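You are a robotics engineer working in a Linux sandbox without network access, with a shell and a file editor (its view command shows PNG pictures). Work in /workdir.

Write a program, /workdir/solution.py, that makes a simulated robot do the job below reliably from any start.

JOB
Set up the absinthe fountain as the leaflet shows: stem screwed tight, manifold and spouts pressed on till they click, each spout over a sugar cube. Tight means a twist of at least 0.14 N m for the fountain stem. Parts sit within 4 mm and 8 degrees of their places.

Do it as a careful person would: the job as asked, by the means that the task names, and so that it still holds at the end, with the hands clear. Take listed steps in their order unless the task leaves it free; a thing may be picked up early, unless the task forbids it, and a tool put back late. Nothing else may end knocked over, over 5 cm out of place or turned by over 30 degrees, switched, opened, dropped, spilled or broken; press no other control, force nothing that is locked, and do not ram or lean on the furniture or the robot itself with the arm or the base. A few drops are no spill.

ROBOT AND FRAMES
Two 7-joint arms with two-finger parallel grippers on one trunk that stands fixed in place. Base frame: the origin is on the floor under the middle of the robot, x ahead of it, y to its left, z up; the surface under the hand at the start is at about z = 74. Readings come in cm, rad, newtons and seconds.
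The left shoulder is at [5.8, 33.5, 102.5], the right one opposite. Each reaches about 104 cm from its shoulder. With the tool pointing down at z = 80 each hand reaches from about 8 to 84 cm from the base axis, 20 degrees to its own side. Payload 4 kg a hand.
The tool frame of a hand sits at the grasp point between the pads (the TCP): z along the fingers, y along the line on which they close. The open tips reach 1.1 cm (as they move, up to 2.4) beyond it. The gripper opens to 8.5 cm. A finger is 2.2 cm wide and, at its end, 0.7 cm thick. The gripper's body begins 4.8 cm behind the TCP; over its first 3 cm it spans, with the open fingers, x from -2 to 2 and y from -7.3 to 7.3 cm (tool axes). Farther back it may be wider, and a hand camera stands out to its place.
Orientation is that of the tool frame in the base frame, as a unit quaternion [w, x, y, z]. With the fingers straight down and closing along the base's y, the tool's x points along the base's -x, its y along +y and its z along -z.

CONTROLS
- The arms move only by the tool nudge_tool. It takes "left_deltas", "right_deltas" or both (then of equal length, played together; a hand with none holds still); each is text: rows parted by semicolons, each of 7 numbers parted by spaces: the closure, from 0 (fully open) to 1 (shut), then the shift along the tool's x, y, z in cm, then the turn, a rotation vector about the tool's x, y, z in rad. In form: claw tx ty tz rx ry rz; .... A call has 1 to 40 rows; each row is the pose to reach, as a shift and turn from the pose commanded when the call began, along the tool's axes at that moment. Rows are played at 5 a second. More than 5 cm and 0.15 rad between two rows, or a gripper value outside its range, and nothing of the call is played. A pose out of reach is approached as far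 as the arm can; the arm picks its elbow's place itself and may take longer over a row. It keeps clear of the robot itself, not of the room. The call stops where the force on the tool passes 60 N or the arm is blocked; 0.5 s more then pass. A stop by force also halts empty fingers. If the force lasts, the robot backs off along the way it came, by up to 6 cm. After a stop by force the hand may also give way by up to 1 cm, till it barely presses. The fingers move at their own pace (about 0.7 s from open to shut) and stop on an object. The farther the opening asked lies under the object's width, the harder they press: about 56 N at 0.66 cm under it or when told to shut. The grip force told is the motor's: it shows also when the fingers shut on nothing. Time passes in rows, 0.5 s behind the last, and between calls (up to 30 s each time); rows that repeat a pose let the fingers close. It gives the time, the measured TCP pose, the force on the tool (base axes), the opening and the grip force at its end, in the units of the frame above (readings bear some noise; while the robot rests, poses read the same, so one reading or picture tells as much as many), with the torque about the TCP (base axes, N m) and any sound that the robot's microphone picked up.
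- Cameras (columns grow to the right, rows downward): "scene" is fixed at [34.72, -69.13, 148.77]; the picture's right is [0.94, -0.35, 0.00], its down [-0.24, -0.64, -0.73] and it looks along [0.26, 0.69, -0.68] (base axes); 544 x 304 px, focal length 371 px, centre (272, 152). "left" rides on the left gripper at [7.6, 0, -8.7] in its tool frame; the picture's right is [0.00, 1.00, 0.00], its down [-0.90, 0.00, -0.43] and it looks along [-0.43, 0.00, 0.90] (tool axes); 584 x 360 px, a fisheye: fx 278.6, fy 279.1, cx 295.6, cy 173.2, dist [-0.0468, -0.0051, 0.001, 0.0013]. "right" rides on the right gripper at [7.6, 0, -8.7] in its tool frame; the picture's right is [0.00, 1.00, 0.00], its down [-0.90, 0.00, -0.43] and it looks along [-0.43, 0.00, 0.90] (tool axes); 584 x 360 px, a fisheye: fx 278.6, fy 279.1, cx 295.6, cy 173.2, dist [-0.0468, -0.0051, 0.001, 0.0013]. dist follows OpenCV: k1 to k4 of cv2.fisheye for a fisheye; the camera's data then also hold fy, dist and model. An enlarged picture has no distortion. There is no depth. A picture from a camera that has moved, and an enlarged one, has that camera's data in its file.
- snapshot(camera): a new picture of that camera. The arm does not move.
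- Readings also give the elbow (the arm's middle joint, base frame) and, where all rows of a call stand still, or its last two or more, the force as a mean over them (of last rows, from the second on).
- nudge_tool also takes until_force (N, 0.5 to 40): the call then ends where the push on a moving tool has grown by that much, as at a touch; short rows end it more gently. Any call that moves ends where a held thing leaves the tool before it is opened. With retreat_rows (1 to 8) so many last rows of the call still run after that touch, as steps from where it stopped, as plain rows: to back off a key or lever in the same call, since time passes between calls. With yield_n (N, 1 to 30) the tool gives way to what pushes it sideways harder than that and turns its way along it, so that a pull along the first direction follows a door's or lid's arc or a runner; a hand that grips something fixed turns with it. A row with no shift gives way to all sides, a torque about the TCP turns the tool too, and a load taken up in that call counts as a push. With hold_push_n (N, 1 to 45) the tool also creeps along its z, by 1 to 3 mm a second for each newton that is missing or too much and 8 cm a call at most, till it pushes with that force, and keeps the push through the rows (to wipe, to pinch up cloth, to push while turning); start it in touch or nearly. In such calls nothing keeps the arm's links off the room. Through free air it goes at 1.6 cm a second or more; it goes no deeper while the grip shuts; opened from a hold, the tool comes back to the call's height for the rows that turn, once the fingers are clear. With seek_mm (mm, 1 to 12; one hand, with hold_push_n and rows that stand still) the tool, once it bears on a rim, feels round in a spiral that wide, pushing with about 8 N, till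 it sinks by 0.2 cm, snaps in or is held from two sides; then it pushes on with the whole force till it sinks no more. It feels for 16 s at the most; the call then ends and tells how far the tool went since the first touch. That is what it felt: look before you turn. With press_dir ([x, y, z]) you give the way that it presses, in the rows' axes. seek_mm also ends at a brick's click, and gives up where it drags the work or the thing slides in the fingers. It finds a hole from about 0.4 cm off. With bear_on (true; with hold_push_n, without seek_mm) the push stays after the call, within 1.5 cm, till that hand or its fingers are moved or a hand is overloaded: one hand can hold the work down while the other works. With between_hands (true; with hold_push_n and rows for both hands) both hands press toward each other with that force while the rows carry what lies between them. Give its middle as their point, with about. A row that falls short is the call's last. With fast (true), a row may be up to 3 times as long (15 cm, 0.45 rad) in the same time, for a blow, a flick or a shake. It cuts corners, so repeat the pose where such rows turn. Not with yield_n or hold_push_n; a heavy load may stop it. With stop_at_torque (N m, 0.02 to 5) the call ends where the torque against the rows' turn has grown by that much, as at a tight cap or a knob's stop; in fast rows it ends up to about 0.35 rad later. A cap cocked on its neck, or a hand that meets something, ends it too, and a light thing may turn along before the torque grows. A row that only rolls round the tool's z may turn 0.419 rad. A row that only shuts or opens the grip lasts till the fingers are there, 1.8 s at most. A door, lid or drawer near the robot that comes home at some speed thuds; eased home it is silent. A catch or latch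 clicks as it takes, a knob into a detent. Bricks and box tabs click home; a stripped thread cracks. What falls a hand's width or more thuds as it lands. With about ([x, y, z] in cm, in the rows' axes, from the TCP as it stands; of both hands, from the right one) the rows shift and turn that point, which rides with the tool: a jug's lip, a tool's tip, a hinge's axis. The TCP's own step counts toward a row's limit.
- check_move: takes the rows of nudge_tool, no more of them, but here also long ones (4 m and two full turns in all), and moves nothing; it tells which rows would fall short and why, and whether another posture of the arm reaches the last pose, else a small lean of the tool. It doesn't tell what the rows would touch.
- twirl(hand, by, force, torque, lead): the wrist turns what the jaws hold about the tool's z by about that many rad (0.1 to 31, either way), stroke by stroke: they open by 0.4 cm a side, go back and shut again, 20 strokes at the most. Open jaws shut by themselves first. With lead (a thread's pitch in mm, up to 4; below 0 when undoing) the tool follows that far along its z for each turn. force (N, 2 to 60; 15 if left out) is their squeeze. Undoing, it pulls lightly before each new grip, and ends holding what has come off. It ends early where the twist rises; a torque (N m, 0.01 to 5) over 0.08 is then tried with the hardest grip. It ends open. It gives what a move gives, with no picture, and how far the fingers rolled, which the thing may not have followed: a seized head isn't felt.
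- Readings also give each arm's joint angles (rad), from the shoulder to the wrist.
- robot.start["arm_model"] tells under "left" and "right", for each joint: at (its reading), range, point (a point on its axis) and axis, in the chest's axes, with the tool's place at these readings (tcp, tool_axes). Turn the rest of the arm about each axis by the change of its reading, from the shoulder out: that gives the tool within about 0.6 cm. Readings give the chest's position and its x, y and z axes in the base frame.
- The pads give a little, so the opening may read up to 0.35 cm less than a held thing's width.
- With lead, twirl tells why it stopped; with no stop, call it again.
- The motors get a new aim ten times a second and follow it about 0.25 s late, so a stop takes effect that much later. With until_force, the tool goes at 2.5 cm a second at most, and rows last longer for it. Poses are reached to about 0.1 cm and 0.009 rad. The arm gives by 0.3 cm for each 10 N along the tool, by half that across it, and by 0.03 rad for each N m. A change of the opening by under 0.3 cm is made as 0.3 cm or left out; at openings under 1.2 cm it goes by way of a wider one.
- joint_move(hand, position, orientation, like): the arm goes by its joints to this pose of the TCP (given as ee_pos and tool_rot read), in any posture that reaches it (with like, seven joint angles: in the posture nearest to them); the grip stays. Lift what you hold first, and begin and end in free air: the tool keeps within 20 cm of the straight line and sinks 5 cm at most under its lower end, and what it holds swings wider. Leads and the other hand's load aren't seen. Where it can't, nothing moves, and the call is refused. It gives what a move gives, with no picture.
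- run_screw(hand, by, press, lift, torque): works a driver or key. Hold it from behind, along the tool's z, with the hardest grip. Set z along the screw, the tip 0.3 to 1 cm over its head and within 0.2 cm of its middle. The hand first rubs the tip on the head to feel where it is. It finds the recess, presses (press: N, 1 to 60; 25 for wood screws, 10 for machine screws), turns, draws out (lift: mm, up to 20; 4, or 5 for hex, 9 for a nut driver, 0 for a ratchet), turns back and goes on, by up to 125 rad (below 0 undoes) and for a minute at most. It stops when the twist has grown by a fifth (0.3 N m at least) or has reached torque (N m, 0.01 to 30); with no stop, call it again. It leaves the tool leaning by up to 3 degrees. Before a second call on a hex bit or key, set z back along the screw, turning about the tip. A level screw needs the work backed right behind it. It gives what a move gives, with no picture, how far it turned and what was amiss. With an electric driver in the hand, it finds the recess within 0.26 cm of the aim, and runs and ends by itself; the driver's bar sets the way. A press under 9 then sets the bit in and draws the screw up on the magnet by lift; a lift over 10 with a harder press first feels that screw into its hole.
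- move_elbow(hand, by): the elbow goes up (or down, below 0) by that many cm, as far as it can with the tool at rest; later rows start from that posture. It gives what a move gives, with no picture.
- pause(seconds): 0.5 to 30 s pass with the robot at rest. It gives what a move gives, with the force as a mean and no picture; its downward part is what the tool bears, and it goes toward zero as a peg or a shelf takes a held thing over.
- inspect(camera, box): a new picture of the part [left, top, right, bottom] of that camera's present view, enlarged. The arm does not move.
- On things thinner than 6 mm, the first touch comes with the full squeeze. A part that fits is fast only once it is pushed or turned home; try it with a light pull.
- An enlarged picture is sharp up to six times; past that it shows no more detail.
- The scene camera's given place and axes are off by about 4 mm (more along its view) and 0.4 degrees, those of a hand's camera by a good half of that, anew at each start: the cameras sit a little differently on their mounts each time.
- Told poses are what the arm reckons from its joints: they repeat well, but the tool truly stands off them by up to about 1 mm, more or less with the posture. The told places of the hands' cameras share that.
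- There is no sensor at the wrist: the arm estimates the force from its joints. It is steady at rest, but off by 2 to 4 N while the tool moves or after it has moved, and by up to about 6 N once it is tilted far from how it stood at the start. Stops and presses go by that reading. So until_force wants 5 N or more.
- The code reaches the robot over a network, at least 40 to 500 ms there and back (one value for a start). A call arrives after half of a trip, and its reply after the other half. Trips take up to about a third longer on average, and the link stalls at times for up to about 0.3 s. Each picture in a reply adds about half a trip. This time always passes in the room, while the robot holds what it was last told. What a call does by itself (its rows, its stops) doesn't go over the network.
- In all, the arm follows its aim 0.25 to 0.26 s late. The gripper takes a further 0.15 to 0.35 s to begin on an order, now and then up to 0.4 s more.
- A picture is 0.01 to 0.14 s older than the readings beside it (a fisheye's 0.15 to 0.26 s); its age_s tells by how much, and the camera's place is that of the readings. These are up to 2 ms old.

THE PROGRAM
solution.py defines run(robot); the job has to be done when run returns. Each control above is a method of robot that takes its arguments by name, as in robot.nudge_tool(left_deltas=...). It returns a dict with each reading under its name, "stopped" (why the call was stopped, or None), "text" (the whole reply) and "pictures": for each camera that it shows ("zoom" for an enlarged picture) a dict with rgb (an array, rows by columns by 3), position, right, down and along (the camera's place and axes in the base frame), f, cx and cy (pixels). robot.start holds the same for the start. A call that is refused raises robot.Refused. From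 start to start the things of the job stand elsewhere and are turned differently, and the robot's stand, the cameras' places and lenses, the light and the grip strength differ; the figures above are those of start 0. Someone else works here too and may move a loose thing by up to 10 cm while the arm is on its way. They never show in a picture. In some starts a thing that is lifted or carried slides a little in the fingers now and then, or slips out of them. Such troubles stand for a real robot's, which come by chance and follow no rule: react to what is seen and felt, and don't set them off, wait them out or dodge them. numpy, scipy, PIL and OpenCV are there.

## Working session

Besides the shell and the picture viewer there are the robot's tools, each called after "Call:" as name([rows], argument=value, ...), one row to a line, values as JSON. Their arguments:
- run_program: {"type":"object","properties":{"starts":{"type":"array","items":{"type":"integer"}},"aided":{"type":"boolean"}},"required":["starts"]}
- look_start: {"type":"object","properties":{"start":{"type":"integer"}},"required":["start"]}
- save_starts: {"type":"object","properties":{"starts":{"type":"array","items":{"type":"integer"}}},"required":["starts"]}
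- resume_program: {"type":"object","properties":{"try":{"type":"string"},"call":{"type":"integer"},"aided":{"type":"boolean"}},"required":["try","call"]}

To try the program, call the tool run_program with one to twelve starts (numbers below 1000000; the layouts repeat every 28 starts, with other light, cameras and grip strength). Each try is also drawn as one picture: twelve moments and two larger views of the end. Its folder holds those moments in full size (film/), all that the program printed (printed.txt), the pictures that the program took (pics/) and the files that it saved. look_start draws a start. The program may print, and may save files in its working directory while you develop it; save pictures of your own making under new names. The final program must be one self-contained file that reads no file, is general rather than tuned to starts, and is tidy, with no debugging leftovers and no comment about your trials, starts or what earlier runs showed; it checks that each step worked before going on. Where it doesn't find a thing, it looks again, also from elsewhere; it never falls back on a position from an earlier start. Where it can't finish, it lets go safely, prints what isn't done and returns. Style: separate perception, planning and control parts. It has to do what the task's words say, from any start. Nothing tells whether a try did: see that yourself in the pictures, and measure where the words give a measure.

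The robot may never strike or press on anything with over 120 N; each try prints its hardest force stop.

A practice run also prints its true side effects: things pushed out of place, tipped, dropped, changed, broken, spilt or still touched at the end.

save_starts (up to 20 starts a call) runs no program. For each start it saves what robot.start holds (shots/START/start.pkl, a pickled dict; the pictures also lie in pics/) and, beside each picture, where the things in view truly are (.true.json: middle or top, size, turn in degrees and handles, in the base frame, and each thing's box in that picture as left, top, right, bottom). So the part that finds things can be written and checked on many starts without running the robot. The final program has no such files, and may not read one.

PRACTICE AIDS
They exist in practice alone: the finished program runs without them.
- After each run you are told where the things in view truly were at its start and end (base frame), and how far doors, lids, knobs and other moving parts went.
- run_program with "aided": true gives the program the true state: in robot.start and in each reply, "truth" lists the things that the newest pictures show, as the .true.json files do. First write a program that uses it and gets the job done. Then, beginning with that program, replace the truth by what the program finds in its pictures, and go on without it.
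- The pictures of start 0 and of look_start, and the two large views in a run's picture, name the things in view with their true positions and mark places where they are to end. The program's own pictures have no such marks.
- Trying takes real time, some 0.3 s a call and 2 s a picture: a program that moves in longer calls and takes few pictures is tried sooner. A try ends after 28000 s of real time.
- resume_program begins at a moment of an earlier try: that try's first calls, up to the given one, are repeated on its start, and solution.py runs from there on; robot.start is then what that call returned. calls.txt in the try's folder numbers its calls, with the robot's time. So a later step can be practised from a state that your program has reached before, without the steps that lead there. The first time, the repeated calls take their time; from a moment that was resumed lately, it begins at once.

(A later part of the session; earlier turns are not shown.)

```bash
cd /workdir && cat src/35_grasps.py src/40_control.py
```

```text
def plan_view(arm, joints, point, height, space, gap, load=None):
    """A tool pose that looks down on `point` from `height` above it, or None."""
    out = unit((point - arm.shoulder) * [1, 1, 0])
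    options = []
    for lean, yaw in itertools.product((0.2, 0.4, 0.6, 0.0, -0.25), around(12)):
        tool = shift(*point) @ turn(*np.cross(out, UP) * lean) @ turn(z=yaw) @ DOWN @ shift(z=-height / np.cos(lean))
        posture = arm.solve(tool)
        if posture is not None and posture[3] > 0.4 and space.clearance(arm.balls(posture, gap, load)) > 2:
            hidden = space.hides(apply(tool, CAMERA_MOUNT[:3, 3]), point, 9)
            options.append((abs(lean - 0.15) * 6 + abs(posture[6]) + 0.2 * np.abs(posture - joints).max() + 4 * hidden, tool))
    return min(options, key=lambda option: option[0])[1] if options else None


def plan_lookout(arm, tool, point, space, gap, load):
    """A pose near `tool` from which the camera sees `point` past the load."""
    outward, axis = unit(tool[:3, 0] * [1, 1, 0]), shift(*point)
    for aside, rise, yaw in itertools.product((6, 3, 0), (RISE, RISE + 4), (0, 0.6, -0.6)):
        lookout = axis @ turn(z=yaw) @ shift(*rise * UP - aside * outward) @ inverse(axis) @ tool
        posture = arm.solve(lookout)
        if posture is not None and space.clearance(arm.balls(posture, gap, load)) > 2:
            return lookout
    return lifted(tool, RISE)


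@dataclass(eq=False)
class Grasp:
    """A way to hold a thing: `pose` is the tool's in the thing's frame."""
    pose: np.ndarray
    width: float
    squeeze: float
    opening: float
    cost: float
    fits: bool


def pinches(frame, width, depth, pitches, squeeze=1.0, spare=2.0, cost=0.0, fits=True):
    """Grasps that close along the y of `frame`, their tips `depth` beyond its origin, each leaning by a pitch."""
    return [Grasp(frame @ turn(y=pitch) @ shift(z=depth - tip_reach(width)), width, squeeze,
                  min(FULL_GAP, width + spare), cost + 3 * abs(pitch), fits and abs(pitch) < 0.55) for pitch in pitches]


def touches(frames, gap):
    """Ways to set the fingertips, `gap` apart, on the origin of each frame; leaning, they touch with their corners."""
    return [Grasp(frame @ turn(y=pitch) @ shift(1.1 * bool(pitch), 0, -tip_reach(gap)), gap, 0, gap, 5 * pitch, True)
            for frame in frames for pitch in LEANS[:3]]


def from_above(height, yaw=0.0):
    return shift(z=height) @ turn(z=yaw) @ DOWN


def from_aside(height):
    """Frames that point at the axis of a round thing, with the camera toward its foot or its top."""
    return [shift(z=height) @ turn(y=np.pi / 2) @ turn(z=yaw) for yaw in (0, np.pi)]


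def spout_grasps():
    """By the head from above, best with the nozzle toward the camera; from the flanks as it lies."""
    grasps = []
    for yaw in (0, np.pi):
        grasps += pinches(shift(x=0.45) @ from_above(0.8, yaw), 1.4, 0.42, (0, 0.17, -0.17), spare=1.4,
                          cost=0.0 if yaw else 2.0)
        for side, pitch in itertools.product((1, -1), LEANS[:3]):
            flank = turn(x=side * np.pi / 2) @ turn(z=yaw)
            across = flank @ turn(z=np.pi / 2)
            depth = (0.6 - 1.1 * np.sin(pitch)) / np.cos(pitch)
            lead = (across @ turn(y=pitch))[2, 2]
            grasps += pinches(shift(VALVE_OFFSET, 0, 1.18) @ flank, 2.53, depth, [pitch], fits=False)
            grasps += pinches(shift(3.045, 0, 0.1 + lead) @ across, 7.49, depth, [pitch], cost=1.0, fits=False)
    return grasps


GRASPS = {
    STEM: pinches(from_above(10.95), 2.76, 2.1, [0]) + [
        grasp for frame in from_aside(5.4) for depth, cost in ((1.3, 0), (0.85, 0.5), (0.6, 1))
        for grasp in pinches(frame, 2.6, depth, LEANS[:3], spare=2.4, cost=cost, fits=False)],
    GLASS: pinches(from_above(8.5), 5.6, 1.6, LEANS, squeeze=0.5),
    GRILLE: pinches(from_above(1.3), 5.72, 0.6, LEANS),
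    CUBE: pinches(from_above(1.0), 1.6, 0.65, [0], 0.35, 1.0) + pinches(from_above(1.15), 1.6, 0.45, LEANS[1:3], 0.35, 1.0),
    MANIFOLD: [grasp for yaw in around(24)[:12] for grasp in pinches(from_above(4.2, yaw), 4.78, 1.1, LEANS[:3])],
    SPOUT: spout_grasps(),
    SEAL: pinches(shift(y=1.8) @ from_above(2.75), 1.1, 0.55, LEANS[:3], squeeze=0.45, spare=1.2),
    GLOBE: pinches(from_above(10.4), 5.64, 0.7, LEANS, squeeze=0.5),
    LID: pinches(from_above(3.25), 1.8, 0.8, LEANS),
}
TOUCHES = {
    MANIFOLD: touches([from_above(5.0, yaw) for yaw in around(12)[:6]], 3.75),
    SPOUT: touches([shift(x=0.45) @ from_above(1.26, yaw) for yaw in (0, np.pi)], 0.0),
    SEAL: touches([from_above(3.0)], 2.9),
}


@dataclass(eq=False)
class Stance:
    """An arm with a grasp on a thing at `pose`."""
    cost: float
    arm: Kinematics
    grasp: Grasp
    pose: np.ndarray

    @property
    def tool(self):
        return self.pose @ self.grasp.pose


def poses_alike(kind, pose):
    """The poses in which a thing looks and sits as in this one."""
    return [pose @ turn(z=angle) for angle in around(round(2 * np.pi / kind.period) if kind.period else 24)]


def strain(arm, tool, grasp, space):
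    """How awkward it is to come to a tool pose and to lift from it; infinite where it can't be done."""
    tips = [(x, side * (grasp.width / 2 + y), tip_reach(grasp.width)) for x in (-1.1, 1.1) for y in (0, 0.7) for side in (-1, 1)]
    if tool[2, 2] > 0.4 or apply(tool, tips)[:, 2].min() < TABLE + 0.1:
        return np.inf
    postures = []
    for pose in (lifted(tool, RISE), tool, tool @ shift(z=-BACK)):
        postures.append(arm.solve(pose))
        if postures[-1] is None or np.abs(postures[-1] - postures[0]).max() > 1.0:
            return np.inf
    balls = arm.balls(postures[1], grasp.opening)
    if (balls[:, 2] - balls[:, 3]).min() < TABLE - 0.05:
        return np.inf
    ways = [0 * UP, 2 * UP, RISE * UP, *np.outer((-2, -5, -BACK), tool[:3, 2])]
    room = space.gaps(np.vstack([balls + [*way, 0] for way in ways])).min()
    if room < 0.05:
        return np.inf
    hidden = space.hides(apply(tool @ shift(z=-BACK), CAMERA_MOUNT[:3, 3]), apply(tool, [0, 0, 2]), 7)
    bend = min(posture[3] for posture in postures)
    return 1.5 * max(0, 1.8 - room) + 5 * max(0, 0.6 - bend) + 0.15 * abs(postures[1][6]) + hidden


def stances(holds, kind, pose, space):
    """The best stance on a thing at `pose` for each (arm, grasp) that has one."""
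    found = {}
    for arm, grasp in holds:
        best = min((Stance(grasp.cost + strain(arm, alike @ grasp.pose, grasp, space), arm, grasp, alike)
                    for alike in poses_alike(kind, pose)), key=lambda stance: stance.cost)
        if best.cost < np.inf:
            found[arm, grasp] = best
    return found


def plan_meeting(kind, give, take, space):
    """Where one arm holds a thing upright for the other to take: both their stances, or None."""
    heading = give.grasp.pose[:3, 2]
    if give.arm is take.arm or abs(heading[2]) > 0.6:
        return None
    side = np.sign(give.arm.shoulder[1])
    options = []
    for z, x, y, forward in itertools.product((16, 22, 28), (40, 48), (0, -10, 10, -20), (0.2, 0.7)):
        pose = shift(x, y, TABLE + z) @ turn(z=side * (forward - np.pi / 2) - np.arctan2(heading[1], heading[0]))
        postures = [give.arm.solve(pose @ give.grasp.pose @ shift(z=-back)) for back in (0, BACK)]
        if any(posture is None for posture in postures) or np.abs(postures[0] - postures[1]).max() > 1:
            continue
        balls = give.arm.balls(postures[0], give.grasp.width, apply(inverse(give.grasp.pose), kind.surface[::5]))
        if min(space.clearance(balls), space.clearance(give.arm.balls(postures[1], give.grasp.opening))) < 4:
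            continue
        beside = space.with_balls(give.arm.balls(postures[0], give.grasp.width))
        for taken in stances([(take.arm, take.grasp)], kind, pose, beside).values():
            options.append((Stance(0, give.arm, give.grasp, pose), taken))
        if len(options) > 3:
            break
    return min(options, key=lambda pair: pair[1].cost, default=None)


@dataclass
class Transfer:
    """A pick and a placing, with a handover between them if `meeting` is given."""
    pick: Stance
    place: Stance
    meeting: tuple = None
    final: bool = True


def join(kind, picks, places, space):
    """The easiest transfer from one of the picks to one of the places, or None."""
    pairs = sorted(itertools.product(picks.values(), places.values()), key=lambda pair: pair[0].cost + pair[1].cost)
    for pick, place in pairs:
        if pick.arm is place.arm and pick.grasp is place.grasp:
            return Transfer(pick, place)
    for pick, place in pairs:
        meeting = plan_meeting(kind, pick, place, space)
        if meeting:
            return Transfer(pick, place, meeting)
    return None


def free_poses(kind, rest, space):
    """Poses in which a thing rests on the table with room all round; the handiest first."""
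    spots = np.array([(x, y, TABLE + 1, kind.radius) for x in range(36, 68, 4) for y in range(-32, 44, 4)], float)
    room = space.gaps(spots)
    order = np.argsort(0.1 * np.hypot(spots[:, 0] - 42, spots[:, 1]) - room.clip(max=5))
    yaws = around(6) if kind.period or abs(rest[2, 2]) < 0.9 else [0]
    return [shift(*spots[k, :2], TABLE) @ turn(z=yaw) @ rest for k in order if room[k] > 1.5 for yaw in yaws][:90]


def plan_setting_aside(arm, grasp, kind, space):
    """A stance in which an arm can put what it holds on the table."""
    for rest in [*kind.rests, shift(z=-kind.surface[:, 2].min())]:
        for pose in free_poses(kind, rest, space)[:30]:
            for stance in stances([(arm, grasp)], kind, pose, space).values():
                return stance
    raise Trouble(f'there is no room to put the {kind.name} down')


def plan_transfer(arms, thing, goal, space, misgivings):
    """The next transfer that brings a thing to `goal`: there itself, or to a place on the table on the way.

    `misgivings` counts how often each (arm, grasp) has been tried in vain.
    """
    kind = thing.kind
    holds = list(itertools.product(arms, GRASPS[kind]))
    picks = stances(holds, kind, thing.pose, space)
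    places = stances([hold for hold in holds if hold[1].fits], kind, goal, space)
    if not picks or not places:
        raise Trouble(f'no hand gets at the {kind.name}' + (' or its place' if picks else ''))
    for hold, stance in [*picks.items(), *places.items()]:
        stance.cost += 0.4 * misgivings[hold] ** 2
    transfer = join(kind, picks, places, space)
    if transfer:
        return transfer
    for rest in sorted(kind.rests, key=lambda rest: -rest[2, :3] @ thing.pose[2, :3]):
        for pose in free_poses(kind, rest, space):
            puts = stances(picks, kind, pose, space)
            if puts and join(kind, stances(holds, kind, pose, space), places, space):
                hold = min(puts, key=lambda hold: picks[hold].cost + puts[hold].cost)
                return Transfer(picks[hold], puts[hold], final=False)
    raise Trouble(f'there is no way to bring the {kind.name} to its place')


# ------------------------------------------------------------------ control

class Hand:
    """One arm with its gripper and its camera."""

    def __init__(self, robot, side, readings):
        self.robot, self.side, self.readings = robot, side, readings
        self.arm = Kinematics(robot.start['arm_model'][side], robot.start['chest position'])
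        self.outward = np.sign(self.arm.shoulder[1])
        self.home = shift(33, 46 * self.outward, TABLE + 32) @ turn(z=0.9 * self.outward) @ DOWN
        self.aim = self.pose
        self.claw = float(np.clip(1 - self.gap / FULL_GAP, 0, 1))
        self.mount_error, self.calibrated = np.eye(4), False
        self.held = self.hold = self.grasp = None
        self.clicked = False

    def read(self, name):
        return np.array(self.readings[f'{self.side}_{name}'], float)

    @property
    def pose(self):
        w, x, y, z = self.read('tool_rot')
        pose = shift(*self.read('ee_pos'))
        pose[:3, :3] = Rotation.from_quat([x, y, z, w]).as_matrix()
        return pose

    @property
    def gap(self):
        return float(self.read('finger_gap'))

    @property
    def joints(self):
        return self.read('joint angles')

    @property
    def force(self):
        return self.read('contact_force')

    def load(self):
        """Points of the held thing in the tool frame."""
        return None if self.held is None else apply(self.hold, self.held.kind.surface[::5])

    def tool_for(self, pose):
        """The tool pose that puts the held thing at `pose`."""
        return pose @ inverse(self.hold)

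    def balls(self):
        return self.arm.balls(self.joints, self.gap, self.load())

    def feels(self, grasp):
        """Whether the fingers are closed on something as wide as the grasp expects."""
        return abs(self.gap - grasp.width) < 0.55 and self.read('gripper_force') > 1.5

    def call(self, control, **arguments):
        try:
            reply = getattr(self.robot, control)(**arguments)
        except self.robot.Refused as refusal:
            raise Refusal(f'{control} was refused: {refusal}') from None
        self.readings.update(reply)
        self.clicked |= 'snap' in str(reply.get('heard'))
        if self.held is not None:
            thing = self.held
            thing.pose = self.pose @ self.hold
            if 'left the tool' in str(reply['stopped']) or not self.feels(self.grasp):
                self.held, self.aim = None, self.pose
                raise Lost(thing, f'the {thing.kind.name} slipped out of the {self.side} hand')
        return reply

    def play(self, poses, **options):
        """Plays tool poses as rows, and keeps track of the commanded pose."""
        steps = [inverse(self.aim) @ pose for pose in poses]
        rows = [[self.claw, *step[:3, 3], *rotation_vector(step)] for step in steps]
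        text = '; '.join(' '.join(f'{value:.4f}' for value in row) for row in rows)
        reply = self.call('nudge_tool', **{f'{self.side}_deltas': text}, **options)
        self.aim = poses[-1] if not reply['stopped'] and distance(self.pose, poses[-1]) < 2.2 else self.pose
        return reply

    def line(self, target, step=2.0, **options):
        """Moves the tool straight toward a pose, and tells whether nothing stopped it."""
        way = inverse(self.aim) @ target
        spin = rotation_vector(way)
        count = int(min(40, 1 + max(np.linalg.norm(way[:3, 3]) / step, np.linalg.norm(spin) / 0.1)))
        poses = [self.aim @ shift(*way[:3, 3] * share) @ turn(*spin * share) for share in np.arange(1, count + 1) / count]
        return not self.play(poses, **options)['stopped']

    def move(self, target, step=2.0, **options):
        if not self.line(target, step, **options) or distance(self.pose, target) > 0.5:
            raise Trouble(f'the {self.side} hand did not get where it should')

    def grip(self, gap, sink=0.0):
        self.claw = float(np.clip(1 - gap / FULL_GAP, 0, 1))
        self.play([lifted(self.aim, -depth) for depth in (np.linspace(0, sink, 7) if sink else [0])])

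    def take(self, thing, grasp):
        """Closes the fingers on a thing."""
        self.grip(grasp.width - grasp.squeeze)
        if not self.feels(grasp):
            self.grip(grasp.opening)
            raise Lost(thing, f'the {self.side} fingers did not close on the {thing.kind.name}')
        self.held, self.hold, self.grasp = thing, inverse(self.pose) @ thing.pose, grasp

    def release(self):
        """Lets go; a finger in the seal's bore comes free of the rubber by sliding a little deeper."""
        depth, self.held = 0.4 * (self.held.kind is SEAL), None
        self.grip(self.grasp.opening, depth)

    def withdraw(self, target):
        """Moves out to a pose; fingers that come off something can end the first try early."""
        if not self.line(target):
            self.line(target)

    def back_off(self):
        self.withdraw(self.aim @ shift(z=-BACK))

    def swing(self, joints, pose=None, splits=2):
        """Moves by the joints to a posture; a move that is refused is split in two."""
        pose = self.arm.forward(joints)[0] if pose is None else pose
        x, y, z, w = Rotation.from_matrix(pose[:3, :3]).as_quat().tolist()
        try:
            reply = self.call('joint_move', hand=self.side, position=pose[:3, 3].tolist(),
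                              orientation=[w, x, y, z], like=joints.tolist())
        except Refusal:
            if not splits:
                raise
            self.swing((self.joints + joints) / 2, None, splits - 1)
            self.swing(joints, pose, splits - 1)
            return
        self.aim = self.pose if reply['stopped'] else pose
        if reply['stopped']:
            raise Trouble(f'the {self.side} arm was stopped on its way: {reply["stopped"]}')

    def travel(self, target, space):
        """Goes to a tool pose by a way that is clear."""
        goal = self.arm.solve(target)
        route = None if goal is None else plan_route(self.arm, self.joints, goal, space, self.gap, self.load())
        if route is None:
            raise Trouble(f'the {self.side} arm finds no clear way')
        for stop in route[:-1]:
            self.swing(stop)
        self.swing(goal, target)

    def approach(self, target):
        """Moves toward a pose, and tells whether it got there without meeting anything."""
        return self.line(target, step=0.5, until_force=9) or distance(self.pose, target) < 0.2

    def touch_down(self, target):
        """Lowers the tool gently toward a pose, till it touches."""
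        self.line(target, step=0.15, until_force=6)

    def press(self, limit, leeway=0.6):
        """Presses down till a click or till the force is at its limit; then eases off.

        The tool gives way sideways; led aside by more than `leeway`, it stops and tells so by False.
        """
        free, start = self.force, self.pose
        self.touch_down(lifted(self.aim, -2.0))
        for _ in range(18):
            x, y, push = self.force - free
            straight = np.linalg.norm((self.pose - start)[:2, 3]) < leeway
            if self.clicked or push > limit or not straight:
                break
            self.play([shift(0.015 * x, 0.015 * y, -min(0.4, 0.03 * (limit + 4 - push))) @ self.aim] * 3)
        self.line(self.pose, step=0.4)
        return straight

    def twirl(self, torque, lead):
        """Turns what stands between the fingers for some strokes, and tells whether the twist rose to `torque`."""
        reply = self.call('twirl', hand=self.side, by=25, force=20, torque=torque, lead=lead)
        self.aim = self.pose
        return 'rose to the torque' in str(reply['stopped'])

    def view(self, picture, covers):
        fingers = apply(self.pose, finger_shells(self.gap))
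        return View(picture, self.pose, self.mount_error, np.vstack([fingers, shells(covers)]))

    def snapshot(self, covers):
        return self.view(self.call('snapshot', camera=self.side)['pictures'][self.side], covers)

    def inspect(self, point, radius, covers):
        """An enlarged view of what lies within `radius` of a point."""
        lens = Lens(self.robot.start['pictures'][self.side], self.pose @ CAMERA_MOUNT)
        half = np.clip(lens.focal[0] * radius / np.linalg.norm(point - lens.eye), 30, 170)
        centre = lens.project(point).clip(half, lens.size - 1 - half)
        box = np.r_[centre - half, centre + half].round().astype(int).tolist()
        return self.view(self.call('inspect', camera=self.side, box=box)['pictures']['zoom'], covers)
```

```bash
cd /workdir && cat src/45_place.py
```

```text
# ------------------------------------------------- looking round the workplace

STOCK = {LEAFLET: 1, BASE: 1, BLOCK: 1, SEAL: 1, SPOUT: 2, GLOBE: 1, GLASS: 2, STEM: 1, MANIFOLD: 1,
         GRILLE: 2, LID: 1, CUBE: 2}
TABLE_LOW, TABLE_HIGH = np.array([26.0, -50.0]), np.array([102.0, 72.0])
SURVEYS = [[(x, y) for y, way in ((48, 1), (21, -1), (-33, 1), (-6, -1)) for x in (44, 62, 79)[::way]],
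           [(x, y) for y, way in ((58, 1), (34, -1), (10, 1), (-40, 1), (-16, -1)) for x in (38, 54, 72)[::way]]]


class Workplace:
    """The things on the table as far as they are known, and the looking that keeps this true."""

    def __init__(self, hands):
        self.hands, self.things = hands, []

    def other(self, hand):
        return self.hands[hand is self.hands[0]]

    def nearest_hands(self, point):
        return sorted(self.hands, key=lambda hand: np.linalg.norm(point - hand.arm.shoulder))

    def loose(self, kind):
        return [thing for thing in self.things if thing.kind is kind and not thing.fitted]

    def space(self, hand=None, without=None):
        """What is in a hand's way; till the leaflet is found, that is all up to its height."""
        apart = [without] + [each.held for each in self.hands]
        return Space([thing for thing in self.things if thing not in apart], hand and self.other(hand).balls(),
                     TABLE if self.loose(LEAFLET) else TABLE + 25)

    def park(self, hand):
        if distance(hand.pose, hand.home) > 1:
            hand.travel(hand.home, self.space(hand))

    def go(self, hand, tool):
        self.park(self.other(hand))
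        hand.travel(tool, self.space(hand))

    def covers(self, hand, point, thing=None):
        """Balls round what the hands put between a camera and a point, but for the thing looked at."""
        eye = apply(hand.pose, CAMERA_MOUNT[:3, 3])
        other = self.other(hand)
        balls = other.arm.balls(other.joints, other.gap)
        if hand.held not in (None, thing):
            points = hand.held.surface()[::3]
            balls = np.vstack([balls, np.c_[points, np.full(len(points), 0.7)]])
        return balls[np.linalg.norm(balls[:, :3] - eye, axis=1) < np.linalg.norm(point - eye) + 0.5]

    def look_down(self, hand, point, height):
        """Takes a hand to where it looks down on a point, and tells whether there is such a place."""
        tool = plan_view(hand.arm, hand.joints, point, height, self.space(), hand.gap, hand.load())
        if tool is not None:
            self.go(hand, tool)
        return tool is not None

    def overview(self, points, low=TABLE_LOW, high=TABLE_HIGH):
        """Views from above on some points of the table, put together."""
        views = []
        for point in np.c_[points, np.full(len(points), TABLE)]:
            for height, hand in itertools.product((29.5, 37), self.nearest_hands(point)):
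                if self.look_down(hand, point, height):
                    views.append(hand.snapshot(self.covers(hand, point)))
                    break
        if not views:
            raise Trouble('no hand gets a view of the table')
        return Overview(views, np.maximum(low, TABLE_LOW), np.minimum(high, TABLE_HIGH))

    def overviews(self, near):
        """Ever more overviews: round a point if one is given, then of the whole table."""
        for angles in () if near is None else (around(4), around(4) + np.pi / 4):
            points = near[:2] + 10 * np.c_[np.cos(angles), np.sin(angles)]
            yield self.overview(points.clip((38, -42), (82, 62)), near[:2] - 22, near[:2] + 22)
        for points in SURVEYS:
            yield self.overview(points)

    def missing(self):
        counts = {kind: count - sum(thing.kind is kind for thing in self.things) for kind, count in STOCK.items()}
        return {kind: count for kind, count in counts.items() if count}

    def take_stock(self, near=None):
        """Looks till all things are found, or till there is nowhere else to look from."""
        for overview in self.overviews(near):
            for kind, count in self.missing().items():
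                self.things += overview.identify(kind, count, self.things)
            if not self.missing():
                break

    def close_up(self, hand, thing, point, radius=None):
        return hand.inspect(point, radius or thing.kind.radius + 1.5, self.covers(hand, point, thing))

    def sight(self, hand, thing, doubt, point=None, radius=None):
        """Measures a thing's pose in an enlarged view of it, or of its part round `point`."""
        point = thing.middle if point is None else point
        pose, score = fit(thing.kind, thing.pose, [self.close_up(hand, thing, point, radius)], doubt, shift(*point))
        if score < thing.kind.least_score:
            raise Lost(thing, f'the {thing.kind.name} is not where it was')
        return pose

    def sight_between_fingers(self, hand, thing):
        """Corrects the pose of a resting thing that the fingers stand round."""
        view = self.close_up(hand, thing, thing.middle)
        pose, score = fit(thing.kind, thing.pose, [view], resting_doubt(thing, 0.14))
        if score > judge(thing.kind, thing.pose, [view])[0]:
            thing.pose = pose

    def sight_offered(self, hand, thing):
        """Measures the pose of what the other hand holds out."""
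        doubts = [0.25, 0.25, 0, 0, 0, 0], [0.3, 0.3, 0.1, 0.02, 0.02, 0]
        view = self.close_up(hand, thing, thing.middle)
        pose, score = fit_sparingly(thing.kind, thing.pose, [view], doubts, shift(*thing.middle))
        if score < thing.kind.least_score:
            raise Trouble(f'the {thing.kind.name} does not show where it is held out')
        return pose

    def sight_held(self, hand, ignore=0.0):
        """Measures how the held thing sits between the fingers, and tells whether that is about as it was gripped.

        A change by less than `ignore` is taken for noise.
        """
        thing = hand.held
        spin, roll = 0.015 * bool(thing.kind.period), 0.03 if thing.kind is SEAL else 0.012
        doubts = [0.1, 0.05, 0, 0, 0, spin], [0.2, 0.04, 0.18, roll, 0.06, spin]
        view = self.close_up(hand, thing, thing.middle)
        pose, score = fit_sparingly(thing.kind, thing.pose, [view], doubts, hand.pose @ shift(z=1.5))
        change = np.linalg.norm(apply(pose, thing.kind.surface) - thing.surface(), axis=1).max()
        if change > ignore and score > judge(thing.kind, thing.pose, [view])[0] + 0.01:
            thing.pose, hand.hold = pose, inverse(hand.pose) @ pose
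        return score > 0.6 * thing.kind.least_score and tilt_of(hand.hold @ hand.grasp.pose) < 0.3

    def viewpoints(self, thing):
        """Hands that look at a thing: first from where they are, then from other places."""
        yield from [hand for hand in self.hands if np.linalg.norm(hand.pose[:3, 3] - thing.top) < 14]
        for height, hand in itertools.product((9, 16), self.nearest_hands(thing.top)):
            if self.look_down(hand, thing.top, height):
                yield hand

    def sightings(self, thing, support=None):
        """The poses in which a fitted thing shows from one viewpoint after another.

        With a `support`, that is measured in the same view, and the thing is taken to lie flat on it.
        """
        spin = 0.04 * bool(thing.kind.period)
        doubts = [[0.25, 0.25, 0, 0, 0, spin], [0.3, 0.3, 0.35, 0.05, 0.05, spin], [0.5, 0.5, 0.6, 0.2, 0.2, spin]]
        for hand in itertools.islice(self.viewpoints(thing), 3):
            view = self.close_up(hand, support or thing, thing.top)
            if support:
                pose, score = fit(support.kind, support.pose, [view], resting_doubt(support, 0.25))
                if score > support.kind.least_score:
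                    thing.pose, support.pose = pose @ inverse(support.pose) @ thing.pose, pose
            pose, score = fit_sparingly(thing.kind, thing.pose, [view], doubts[:1] if support else doubts, shift(*thing.top))
            if score > thing.kind.least_score:
                yield pose

    def calibrate(self, hand, misgivings):
        """Finds how a hand's camera sits on its mount, by looking at one upright round thing from all round."""
        def awkwardness(thing):
            return abs(np.hypot(*(thing.middle - hand.arm.shoulder)[:2]) - 48) + 50 * misgivings[thing.kind]

        thing = min((thing for kind in (GRILLE, SEAL, LID, MANIFOLD) for thing in self.loose(kind)
                     if tilt_of(thing.pose) < 0.1), key=awkwardness, default=None)
        if thing is None:
            raise Trouble('there is nothing to calibrate the cameras on')
        misgivings[thing.kind] += 1
        x, y, _ = thing.top - hand.arm.shoulder
        hand.mount_error, views = np.eye(4), []
        self.park(self.other(hand))
        for k, (back, aside) in enumerate([(9, 0), (23, 7), (9, 0), (23, -7)] * 2):
            for more in (0, 4, 8):
                yaw = np.arctan2(y, x) + hand.outward * (0.4 + k * np.pi / 4)
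                tool = shift(*thing.top) @ turn(z=yaw) @ DOWN @ shift(0, aside, -back - more)
                posture = hand.arm.solve(tool)
                if posture is not None and self.space(hand).clearance(hand.arm.balls(posture, hand.gap)) > 2:
                    self.go(hand, tool)
                    views.append(self.close_up(hand, thing, thing.middle))
                    break
        hand.mount_error, hand.calibrated = estimate_mount_error(views, thing), True
        misgivings.clear()
```

```bash
cd /workdir && cat src/50_job.py; cat dev/debug.py; cat tools/cl.py tools/build.sh
```

```text
# ------------------------------------------------------------------ the job

@dataclass(eq=False)
class Seat:
    """Where a part belongs: at `place` on the part of the seat `support`.

    Put on lightly it stands `proud` above that; put on off centre by more than `play`, `rim` above it.
    The seat's `thing` is `firm` once it needs no more pressing, `seen` if it was seen to sit,
    and `done` once there is no more to do about it.
    """
    kind: Kind
    support: 'Seat'
    place: np.ndarray
    rim: float
    proud: float = 0.0
    play: float = 0.1
    thing: Thing = None
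    firm: bool = False
    seen: bool = False
    done: bool = False

    @property
    def goal(self):
        """The part's pose: on its support as that was last seen, and square with the base."""
        if self.support is None:
            return self.thing.pose
        pose = self.support.goal @ self.place
        pose[:3, 3] = apply(self.support.thing.pose, self.place[:3, 3])
        return pose

    @property
    def fast(self):
        """Whether the part would not come off again without pulling the fountain along."""
        return self.firm and self.kind in (STEM, *PRESS_LIMITS)

    def holds(self, pose):
        """Whether a part seen at this pose sits in the seat."""
        off = inverse(self.goal) @ pose
        x, y, z = apply(off, self.kind.middle) - self.kind.middle
        return (np.hypot(x, y) < (0.28 if self.kind is CUBE else 0.55) and abs(z) < min(0.4, self.rim / 2)
                and tilt_of(off) < 0.09 and (self.kind is CUBE or abs(yaw_of(off)) < 0.12))


def leaflet_steps(base):
    """The seats in the order in which the leaflet fills them."""
    stem = Seat(STEM, base, shift(z=1.8), 1.2, 0.4)
    glasses = [Seat(GLASS, base, shift(side * RING_OFFSET, 0, 1.2), 0.6) for side in (1, -1)]
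    grilles = [Seat(GRILLE, glass, shift(z=8.1), 0.7) for glass in glasses]
    cubes = [Seat(CUBE, grille, shift(z=0.75), 0.9) for grille in grilles]
    manifold = Seat(MANIFOLD, stem, shift(z=11.05), 1.35, 0.15)
    socket = shift(SOCKET_OFFSET, 0, SOCKET_TOP + 0.05)
    spouts = [Seat(SPOUT, manifold, turn(z=yaw) @ socket, 1.45, 0.2, 0.07) for yaw in (0, np.pi)]
    seal = Seat(SEAL, manifold, shift(z=2.55), 2.45, 1.55, 0.055)
    globe = Seat(GLOBE, seal, shift(z=1.25), 1.75)
    lid = Seat(LID, globe, shift(z=10.2), 0.8)
    return [stem, *glasses, *grilles, *cubes, manifold, *spouts, seal, globe, lid]


SEARCH_SPIRAL = [0.6 * np.sqrt(k) * np.array([np.cos(2.4 * k), np.sin(2.4 * k)]) for k in range(40)]
TIGHTENING_TORQUE, THREAD_LEAD = 0.25, 1.25
PRESS_LIMITS = {MANIFOLD: 56, SPOUT: 45, SEAL: 34}
PUSH_LIMITS = {SPOUT: 26, SEAL: 19}
MOST_SETBACKS = 6


class Job:
    def __init__(self, robot):
        readings = dict(robot.start)
        self.hands = [Hand(robot, side, readings) for side in ('left', 'right')]
        self.by_arm = {hand.arm: hand for hand in self.hands}
        self.place = Workplace(self.hands)
        self.base = Seat(BASE, None, np.eye(4), 0)
        self.seats = leaflet_steps(self.base)
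        self.misgivings = Counter()

    # Moving parts about

    def close_in(self, hand, thing, grasp):
        tool = thing.pose @ grasp.pose
        hand.move(tool @ shift(z=-0.6 * BACK))
        if not hand.approach(tool):
            raise Lost(thing, f'the {hand.side} hand met something on its way to the {thing.kind.name}')

    def pick(self, hand, thing, stance):
        thing.pose, grasp = stance.pose, stance.grasp
        hand.grip(grasp.opening)
        self.place.go(hand, stance.tool @ shift(z=-BACK))
        thing.pose = self.place.sight(hand, thing, resting_doubt(thing, 0.45))
        self.close_in(hand, thing, grasp)
        self.place.sight_between_fingers(hand, thing)
        hand.take(thing, grasp)
        self.place.sight_between_fingers(hand, thing)
        hand.hold = inverse(hand.pose) @ thing.pose
        hand.move(lifted(hand.aim, RISE), step=1.5)

    def put_down(self, hand, stance):
        """Sets the held thing down on the table."""
        self.place.go(hand, lifted(hand.tool_for(stance.pose), RISE))
        self.place.sight_held(hand)
        tool = hand.tool_for(stance.pose)
        if hand.approach(lifted(tool, 0.8)):
            hand.touch_down(lifted(tool, -0.15))
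        hand.held.pose = stance.pose
        hand.release()
        hand.back_off()

    def hand_over(self, give, take):
        giver, taker = self.by_arm[give.arm], self.by_arm[take.arm]
        thing = giver.held
        self.place.go(giver, giver.tool_for(give.pose))
        self.place.sight_held(giver)
        giver.move(giver.tool_for(give.pose))
        taker.grip(take.grasp.opening)
        taker.travel(take.tool @ shift(z=-BACK), self.place.space(taker))
        offered = Thing(thing.kind, thing.pose @ inverse(give.pose) @ take.pose)
        offered.pose = self.place.sight_offered(taker, offered)
        self.close_in(taker, offered, take.grasp)
        taker.take(offered, take.grasp)
        taker.held = thing
        giver.release()
        giver.back_off()
        self.place.sight_held(taker)
        self.place.park(giver)
        return taker

    def bring(self, seat):
        """Gets a part into a hand that can fit it; returns the hand and its stance at the seat."""
        thing = min(self.place.loose(seat.kind), key=lambda thing: distance(thing.pose, seat.goal), default=None)
        if thing is None:
            self.place.take_stock()
            raise Trouble(f'a {seat.kind.name} had to be looked for again')
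        for _ in range(3):
            transfer = plan_transfer(list(self.by_arm), thing, seat.goal, self.place.space(without=thing), self.misgivings)
            self.misgivings.update({(stance.arm, stance.grasp) for stance in (transfer.pick, transfer.place)})
            hand = self.by_arm[transfer.pick.arm]
            self.pick(hand, thing, transfer.pick)
            if transfer.meeting:
                hand = self.hand_over(*transfer.meeting)
            if transfer.final:
                return hand, transfer.place
            self.put_down(hand, transfer.place)
        raise Trouble(f'the {thing.kind.name} does not get to its place')

    # Fitting

    def move_base(self, pose):
        """Takes it that the base, with all that is on it, stands at `pose`."""
        change, self.base.thing.pose = pose @ inverse(self.base.thing.pose), pose
        for seat in self.seats:
            if seat.thing:
                seat.thing.pose = seat.goal if seat.seen else change @ seat.thing.pose

    def sight_support(self, hand, seat, tool):
        """Looks past the held part at what it is to be put on."""
        place, base, support, point = self.place, self.base.thing, seat.support.thing, seat.goal[:3, 3]
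        place.go(hand, plan_lookout(hand.arm, tool, point, place.space(hand), hand.gap, hand.load()))
        if seat.kind in (STEM, MANIFOLD):
            pose = place.sight(hand, base, [0.35, 0.35, 0, 0, 0, 0.02])
            self.move_base(pose if support is base else base.pose @ turn(z=yaw_of(pose) - yaw_of(base.pose)))
        if support is base:
            self.move_base(place.sight(hand, base, [0.25, 0.25, 0, 0, 0, 0], point, 6.5))
        else:
            support.pose = place.sight(hand, support, resting_doubt(support, 0.25), support.top, 5.5)

    def push_in(self, hand, seat, tool, highest_touch):
        """Tells whether the held part has found its seat, and pushes it on if it fits tightly."""
        entered = height_over(hand.pose, tool) < (seat.proud + seat.rim) / 2
        if seat.kind is SEAL:
            # Rubber hardly sinks in by itself; pushed while on the rim, it turns and leads the tool aside.
            entered |= hand.pose[2, 3] < highest_touch - 0.24
            return entered and hand.press(PUSH_LIMITS[SEAL], 0.2) and height_over(hand.pose, tool) < seat.rim - 0.7
        if entered and seat.kind is SPOUT:
            hand.press(PUSH_LIMITS[SPOUT])
        return entered

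    def insert(self, hand, seat, spin):
        """Lowers the held part into its seat, and tells how high it stands; off the rim it tries again close by."""
        hand.move(lifted(hand.tool_for(seat.goal @ spin), RISE))
        hand.clicked, touches = False, []
        for offset in SEARCH_SPIRAL:
            if not self.place.sight_held(hand, 0.16 if touches else 0.0):
                raise Trouble(f'the {seat.kind.name} has turned between the fingers')
            tool = shift(*seat.play * offset) @ hand.tool_for(seat.goal @ spin)
            if not hand.approach(lifted(tool, seat.rim + 0.6)):
                raise Trouble(f'something is in the way of the {seat.kind.name}')
            hand.touch_down(lifted(tool, -0.2))
            touches.append(hand.pose[2, 3])
            if self.push_in(hand, seat, tool, max(touches[-4:])):
                return max(0, height_over(hand.pose, tool))
            hand.move(lifted(tool, seat.rim + 0.6))
        raise Trouble(f'the {seat.kind.name} does not go into its place')

    def screw(self, hand, seat, tool):
        """Turns the stem down its thread till it is tight."""
        hand.move(lifted(tool, seat.proud), step=0.5)
        for _ in range(3):
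            if hand.twirl(TIGHTENING_TORQUE, THREAD_LEAD):
                return True
        return False

    def put_on(self, seat):
        hand, stance = self.bring(seat)
        thing, spin = hand.held, inverse(seat.goal) @ stance.pose
        self.sight_support(hand, seat, stance.tool)
        height = self.insert(hand, seat, spin)
        hand.release()
        thing.pose = lifted(seat.goal, height)
        if seat.kind is STEM and not self.screw(hand, seat, seat.goal @ spin @ stance.grasp.pose):
            raise Trouble('the stem does not get tight')
        thing.fitted, seat.thing, seat.firm = True, thing, hand.clicked or seat.kind not in PRESS_LIMITS
        if seat.firm:
            thing.pose = seat.goal
        hand.back_off()

    def press_home(self, seat):
        """Presses a part home with the fingertips."""
        thing = seat.thing
        options = stances(itertools.product(self.by_arm, TOUCHES[seat.kind]), seat.kind, thing.pose,
                          self.place.space(without=thing))
        if not options:
            raise Trouble(f'no hand can press on the {seat.kind.name}')
        hold, stance = min(options.items(), key=lambda option: option[1].cost + self.misgivings[option[0]]
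                           + 0.02 * distance(self.by_arm[option[1].arm].pose, option[1].tool))
        self.misgivings[hold] += 1
        hand = self.by_arm[stance.arm]
        hand.grip(stance.grasp.opening)
        self.place.go(hand, lifted(stance.tool, RISE))
        x, y, _ = (self.place.sight(hand, thing, [0.2, 0.2, 0.15, 0, 0, 0]) - thing.pose)[:3, 3]
        hand.move(shift(x, y, 1.0) @ stance.tool)
        hand.clicked = False
        hand.press(PRESS_LIMITS[seat.kind])
        height = max(0, height_over(thing.pose, seat.goal) + height_over(hand.pose, stance.tool))
        seat.firm = hand.clicked or seat.kind is SEAL and height < 0.35
        thing.pose = lifted(seat.goal, 0 if seat.firm else height)
        hand.withdraw(lifted(hand.aim, RISE))

    def vacate(self, seat):
        """Takes it that a seat's part, and all that stood on it, is loose again."""
        for above in self.seats:
            if above.support is seat and above.thing:
                above.thing.missed = True
                self.vacate(above)
        seat.thing.fitted = seat.firm = seat.seen = seat.done = False
        seat.thing = None

    def look_over(self, seat):
        """Notes whether a part is seen to sit in its place; returns the pose it was last seen in, if any."""
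        pose, seat.seen = None, False
        for pose in self.place.sightings(seat.thing, seat.support.thing if seat.kind is CUBE else None):
            seat.seen = seat.holds(pose)
            if seat.seen:
                break
        return pose

    def verify(self, seat):
        """Makes sure by sight that a part sits in its place; if not, it counts as loose again unless it is fast."""
        thing, pose = seat.thing, self.look_over(seat)
        if seat.seen or seat.fast:
            return
        if pose is None:
            raise Lost(thing, f'the {thing.kind.name} does not show in its place')
        self.vacate(seat)
        thing.pose = pose
        raise Trouble(f'the {thing.kind.name} does not sit as it should')

    def fill(self, seat):
        if seat.thing is None:
            self.put_on(seat)
        for _ in range(3):
            if not seat.firm:
                self.press_home(seat)
        self.verify(seat)
        seat.done = True
        self.misgivings.clear()

    # Getting ready, at the start and after a setback

    def get_clear(self, hand):
        """Takes a hand away from what it is close to."""
        if self.place.space(hand).clearance(hand.balls()) < 2.5:
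            hand.withdraw(lifted(hand.aim, RISE) if hand.held else hand.aim @ shift(z=-BACK))

    def set_aside(self, hand):
        self.put_down(hand, plan_setting_aside(hand.arm, hand.grasp, hand.held.kind, self.place.space()))

    def find_fountain(self):
        """Looks again for the base, and for the parts on it that were missed."""
        base = self.base.thing
        loose = [thing for thing in self.place.things if not thing.fitted and not thing.missed]
        found = next((thing for overview in self.place.overviews(base.middle)
                      for thing in overview.identify(BASE, 1, loose)), None)
        if found is None:
            raise Trouble('the base is not to be found')
        self.move_base(max(poses_alike(BASE, found.pose), key=lambda pose: pose[:3, 0] @ base.pose[:3, 0]))
        base.missed = False
        for seat in self.seats:
            if seat.thing and seat.thing.missed:
                if next(self.place.sightings(seat.thing), None) is None:
                    self.vacate(seat)
                else:
                    seat.thing.missed = False

    def get_ready(self):
        """Sees to it that the hands are clear and empty, all things are known and the cameras are calibrated."""
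        place = self.place
        for hand in sorted(self.hands, key=lambda hand: hand.held is not None):
            self.get_clear(hand)
            if hand.held is None:
                hand.grip(FULL_GAP)
        if any(thing.missed and thing.fitted for thing in place.things):
            self.find_fountain()
        missed = [thing for thing in place.things if thing.missed]
        place.things = [thing for thing in place.things if not thing.missed]
        if missed or self.base.thing is None:
            place.take_stock(missed[0].middle if missed else None)
        for hand in self.hands:
            if hand.held:
                self.set_aside(hand)
        if self.base.thing is None:
            if not place.loose(BASE):
                raise Trouble('the base is not to be found')
            self.base.thing = place.loose(BASE)[0]
            self.base.thing.fitted = True
        for hand in self.hands:
            if not hand.calibrated:
                place.calibrate(hand, self.misgivings)

    # The whole

    def work(self):
        """Fills the seats that are open, and at last looks whether each spout is over its cube."""
        self.get_ready()
        for seat in self.seats:
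            if not seat.done:
                self.fill(seat)
        for seat in self.seats:
            if seat.kind in (CUBE, SPOUT):
                self.look_over(seat)

    def finish(self):
        for hand in sorted(self.hands, key=lambda hand: hand.held is not None):
            with contextlib.suppress(Trouble):
                self.get_clear(hand)
                if hand.held:
                    self.set_aside(hand)
                self.place.park(hand)
        for seat in self.seats:
            if not seat.done:
                print(f'Not done: a {seat.kind.name} is not in its place.')
            elif not seat.firm:
                print(f'Not done: a {seat.kind.name} is on but did not go home.')
            elif not seat.seen:
                print(f'Not sure: a {seat.kind.name} is on but was not seen to sit in its place.')

    def run(self):
        setbacks = Counter()
        try:
            while max(setbacks.values(), default=0) < MOST_SETBACKS:
                try:
                    self.work()
                    break
                except Trouble as trouble:
                    print(f'Setback: {trouble}.')
                    setbacks[sum(seat.done for seat in self.seats)] += 1
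        finally:
            self.finish()


def run(robot):
    Job(robot).run()

# ---- dev only: logging
import time as _time, pickle as _pickle, traceback as _tb, sys as _sys
np.set_printoptions(precision=2,suppress=True,linewidth=200)
def LOG(*a):
    with open('log.txt','a') as f: f.write(' '.join(map(str,a))+'\n')
_print=print
def print(*a): LOG('!!',*a);_print(*a)
_call=Hand.call
_N=[0];_TRUTH=[[]];_REC=[]
_f=lambda v,n=2:' '.join(f'{x:.{n}f}' for x in v)
def _logged(s,control,**kw):
    _N[0]+=1;got=[]
    class R:
        Refused=s.robot.Refused
        def __getattr__(_,n):
            def g(**k): r=getattr(real,n)(**k);got.append(r);return r
            return g
    real=s.robot;s.robot=R()
    try: return _call(s,control,**kw)
    except Trouble as e:
        LOG('#'+str(_N[0]),s.side[0],control,'TROUBLE',e);raise
    finally:
        s.robot=real
        if got:
            r=got[0]
            if control in('snapshot','inspect'):
                _TRUTH[0]=r.get('truth') or []
                if r.get('heard'): LOG(f"#{_N[0]} {control} heard: {r['heard']}")
            else:
                extra=[l for l in r['text'].split('\n') if not l.startswith(('t:','left_','right_','chest','left joints','right joints'))]
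                extra=[l.replace("the force on the tool changed by as much as was asked; the commanded pose now lies on the row's line, as far along as the tool got","UNTIL")[:330] for l in extra]
                o=' '.join(f'{k}={v}' for k,v in kw.items() if k not in('hand','position','orientation','like') and 'deltas' not in k)
                LOG(f"#{_N[0]} {r.get('t')} {s.side[0]} {control[:5]} {o} p={_f(s.pose[:3,3])} F={_f(s.force,1)} g={s.gap}/{s.read('gripper_force')} {' | '.join(extra)}")
Hand.call=_logged
_LONG={'base':'fountain base','glass':'absinthe glass','grille':'sugar grille','cube':'sugar cube','spout':'drip spout','seal':'rubber seal','globe':'water globe','lid':'fountain lid','stem':'fountain stem','manifold':'manifold'}
_BOX={'base':(0,0,1.5),'glass':(0,0,4.4),'grille':(0,0,.85),'cube':(0,0,.8),'spout':(3.125,0,.475),'seal':(0,0,1.5),'globe':(0,0,5.5),'lid':(0,0,2.05),'stem':(0,0,6.2),'manifold':(0,0,2.5)}
def _vs(kind,pose):
    c=apply(pose,_BOX[kind.name]);ts=[t for t in _TRUTH[0] if t['name']==_LONG[kind.name]]
    o=f'c={_f(c)} tilt={np.degrees(tilt_of(pose)):.1f} yaw={np.degrees(yaw_of(pose)):.1f}'
    if ts:
        t=min(ts,key=lambda t:np.linalg.norm(c-t['centre']));o+=f" | TRUE d={_f(c-t['centre'])} tilt={t['tilt']} yaw={t['yaw']} z={t['foot_top_z']}"
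    return o
def _note(kind,pose,P,s,v,doubt,pivot,who,extra=''):
    LOG(f"#{_N[0]}    {who[1]}/{who[0]} {kind.name} s={s:.2f} (was {judge(kind,pose,[v])[0]:.2f}{extra}) moved {_f(apply(P,kind.middle)-apply(pose,kind.middle))} {np.degrees(np.linalg.norm(rotation_vector(P@inverse(pose)))):.1f}deg",_vs(kind,P))
    im=v.rgb[:,:,::-1].copy();im[~v.valid]//=2
    for u in v.project(kind.edges(P,v.eye)[0]): cv2.circle(im,(int(u[0]*16),int(u[1]*16)),14,(0,0,255),-1,cv2.LINE_AA,4)
    cv2.putText(im,f'{_N[0]} {who[1]} {s:.2f}',(4,24),0,0.8,(0,255,255),2);cv2.imwrite(f'v{_N[0]:04d}.jpg',im)
    _REC.append(dict(n=_N[0],who=who,kind=kind.name,pose=pose,P=P,s=s,doubt=doubt,pivot=pivot,truth=[t for t in _TRUTH[0] if t['name']==_LONG[kind.name]],
        view={k:(cv2.imencode('.png',np.uint8(x))[1] if k in('rgb','valid') else x) for k,x in v.__dict__.items() if k not in('edges','colours')}))
_fit=fit;_LAST=[]
def fit(kind,pose,views,doubt,pivot=None):
    P,s=_fit(kind,pose,views,doubt,pivot);_LAST.append(s)
    who=[_sys._getframe(k).f_code.co_name for k in(1,2)]
    if who[0].startswith('sight'): _note(kind,pose,P,s,views[0],doubt,pivot,who)
    return P,s
_fs=fit_sparingly
def fit_sparingly(kind,pose,views,doubts,pivot):
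    _LAST.clear();P,s=_fs(kind,pose,views,doubts,pivot)
    _note(kind,pose,P,s,views[0],doubts,pivot,[_sys._getframe(k).f_code.co_name for k in(1,2)],' '+'/'.join(f'{x:.2f}' for x in _LAST))
    return P,s
_pt=plan_transfer
def plan_transfer(arms,thing,*a,**k):
    T=_pt(arms,thing,*a,**k);nm=lambda st:'LR'[int(st.arm.shoulder[1]<0)]+f'{st.cost:.1f} w{st.grasp.width} tilt {180-np.degrees(tilt_of(st.tool)):.0f}'
    LOG('== plan',thing.kind.name,_f(thing.middle,1),nm(T.pick),'meet' if T.meeting else '>',nm(T.place),'final' if T.final else 'relay',_f(T.place.pose[:3,3],1));return T
_id=Overview.identify
def _identify(s,kind,count,known):
    r=_id(s,kind,count,known);LOG('== found',kind.name,[(_f(t.middle,1),round(np.degrees(tilt_of(t.pose)))) for t in r]);return r
Overview.identify=_identify
_run=run
def run(robot):
    t=_time.time()
    try: _run(robot)
    except Exception: LOG(_tb.format_exc());_print(_tb.format_exc()[-600:])
    LOG('== real',round(_time.time()-t),'calls',_N[0]);_pickle.dump(_REC,open('rec.pkl','wb'))
#!/usr/bin/env python3
# cl.py RUN kind [maxlines] [regex]: compact log of the steps of one kind
import sys,re,glob
run,kind=sys.argv[1:3];mx=int(sys.argv[3]) if len(sys.argv)>3 else 40;rx=sys.argv[4] if len(sys.argv)>4 else '.'
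on=False;n=0
for l in open(glob.glob(f'/workdir/runs/{run}')[-1]+'/log.txt'):
    l=l.rstrip()
    if l.startswith('== plan'): on=l.split()[2]==kind or kind=='all';n=0
    if not on: continue
    m=re.match(r'#(\d+)\s+(\w+)/(\w+) (\w+) s=(\S+) \(was (.*?)\) moved (\S+ \S+ \S+) (\S+)deg c=(\S+ \S+ \S+) tilt=(\S+) yaw=(\S+)(?: \| TRUE d=(\S+ \S+ \S+) tilt=(\S+) yaw=(\S+) z=\[(\S+),)?',l)
    if m:
        g=m.groups();o=f"{g[0]} {g[1][:6]}/{g[2][6:10]} {g[3][:4]} {g[4]}({g[5]}) mv {g[6]} {g[7]} t{g[9]}"+(f" |d {g[11]} t{g[12]} z{g[14]}" if g[11] else '')
        o=o.replace('0.','.')
    else:
        m=re.match(r'#(\d+) \S+ (\w) (\w+) (.*?) ?p=(\S+ \S+ \S+) F=(\S+ \S+ \S+) g=(\S+) ?(.*)',l)
        if m:
            g=m.groups();ex=re.sub(r'stopped in row \d+ \(\w+ hand\): ','',g[7])[:70]
            if not(ex or 'until_force=6' in g[3] or 'until_force=8' in g[3] or abs(float(g[5].split()[2]))>6 or rx=='ALL'): continue
            o=f"{g[0]} {g[1]} {g[3].replace('until_force=','uf')[:8]} p {g[4]} F {g[5]} g{g[6]} {ex}"
        else: o=l[:150]
    if rx!='ALL' and not re.search(rx,o): continue
    n+=1
    if n<=mx: print(o)
#!/bin/bash
cd /workdir; cat src/*.py > solution.py; for f in "$@"; do cat dev/$f.py >> solution.py; done; python3 -c "import solution" && wc -l solution.py; rm -rf __pycache__
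```

```bash
cd /workdir && sed -i 's/^MOST_SETBACKS = 6/MOST_SETBACKS = 10/' src/50_job.py && tools/build.sh debug
```

```text
1895 solution.py
```

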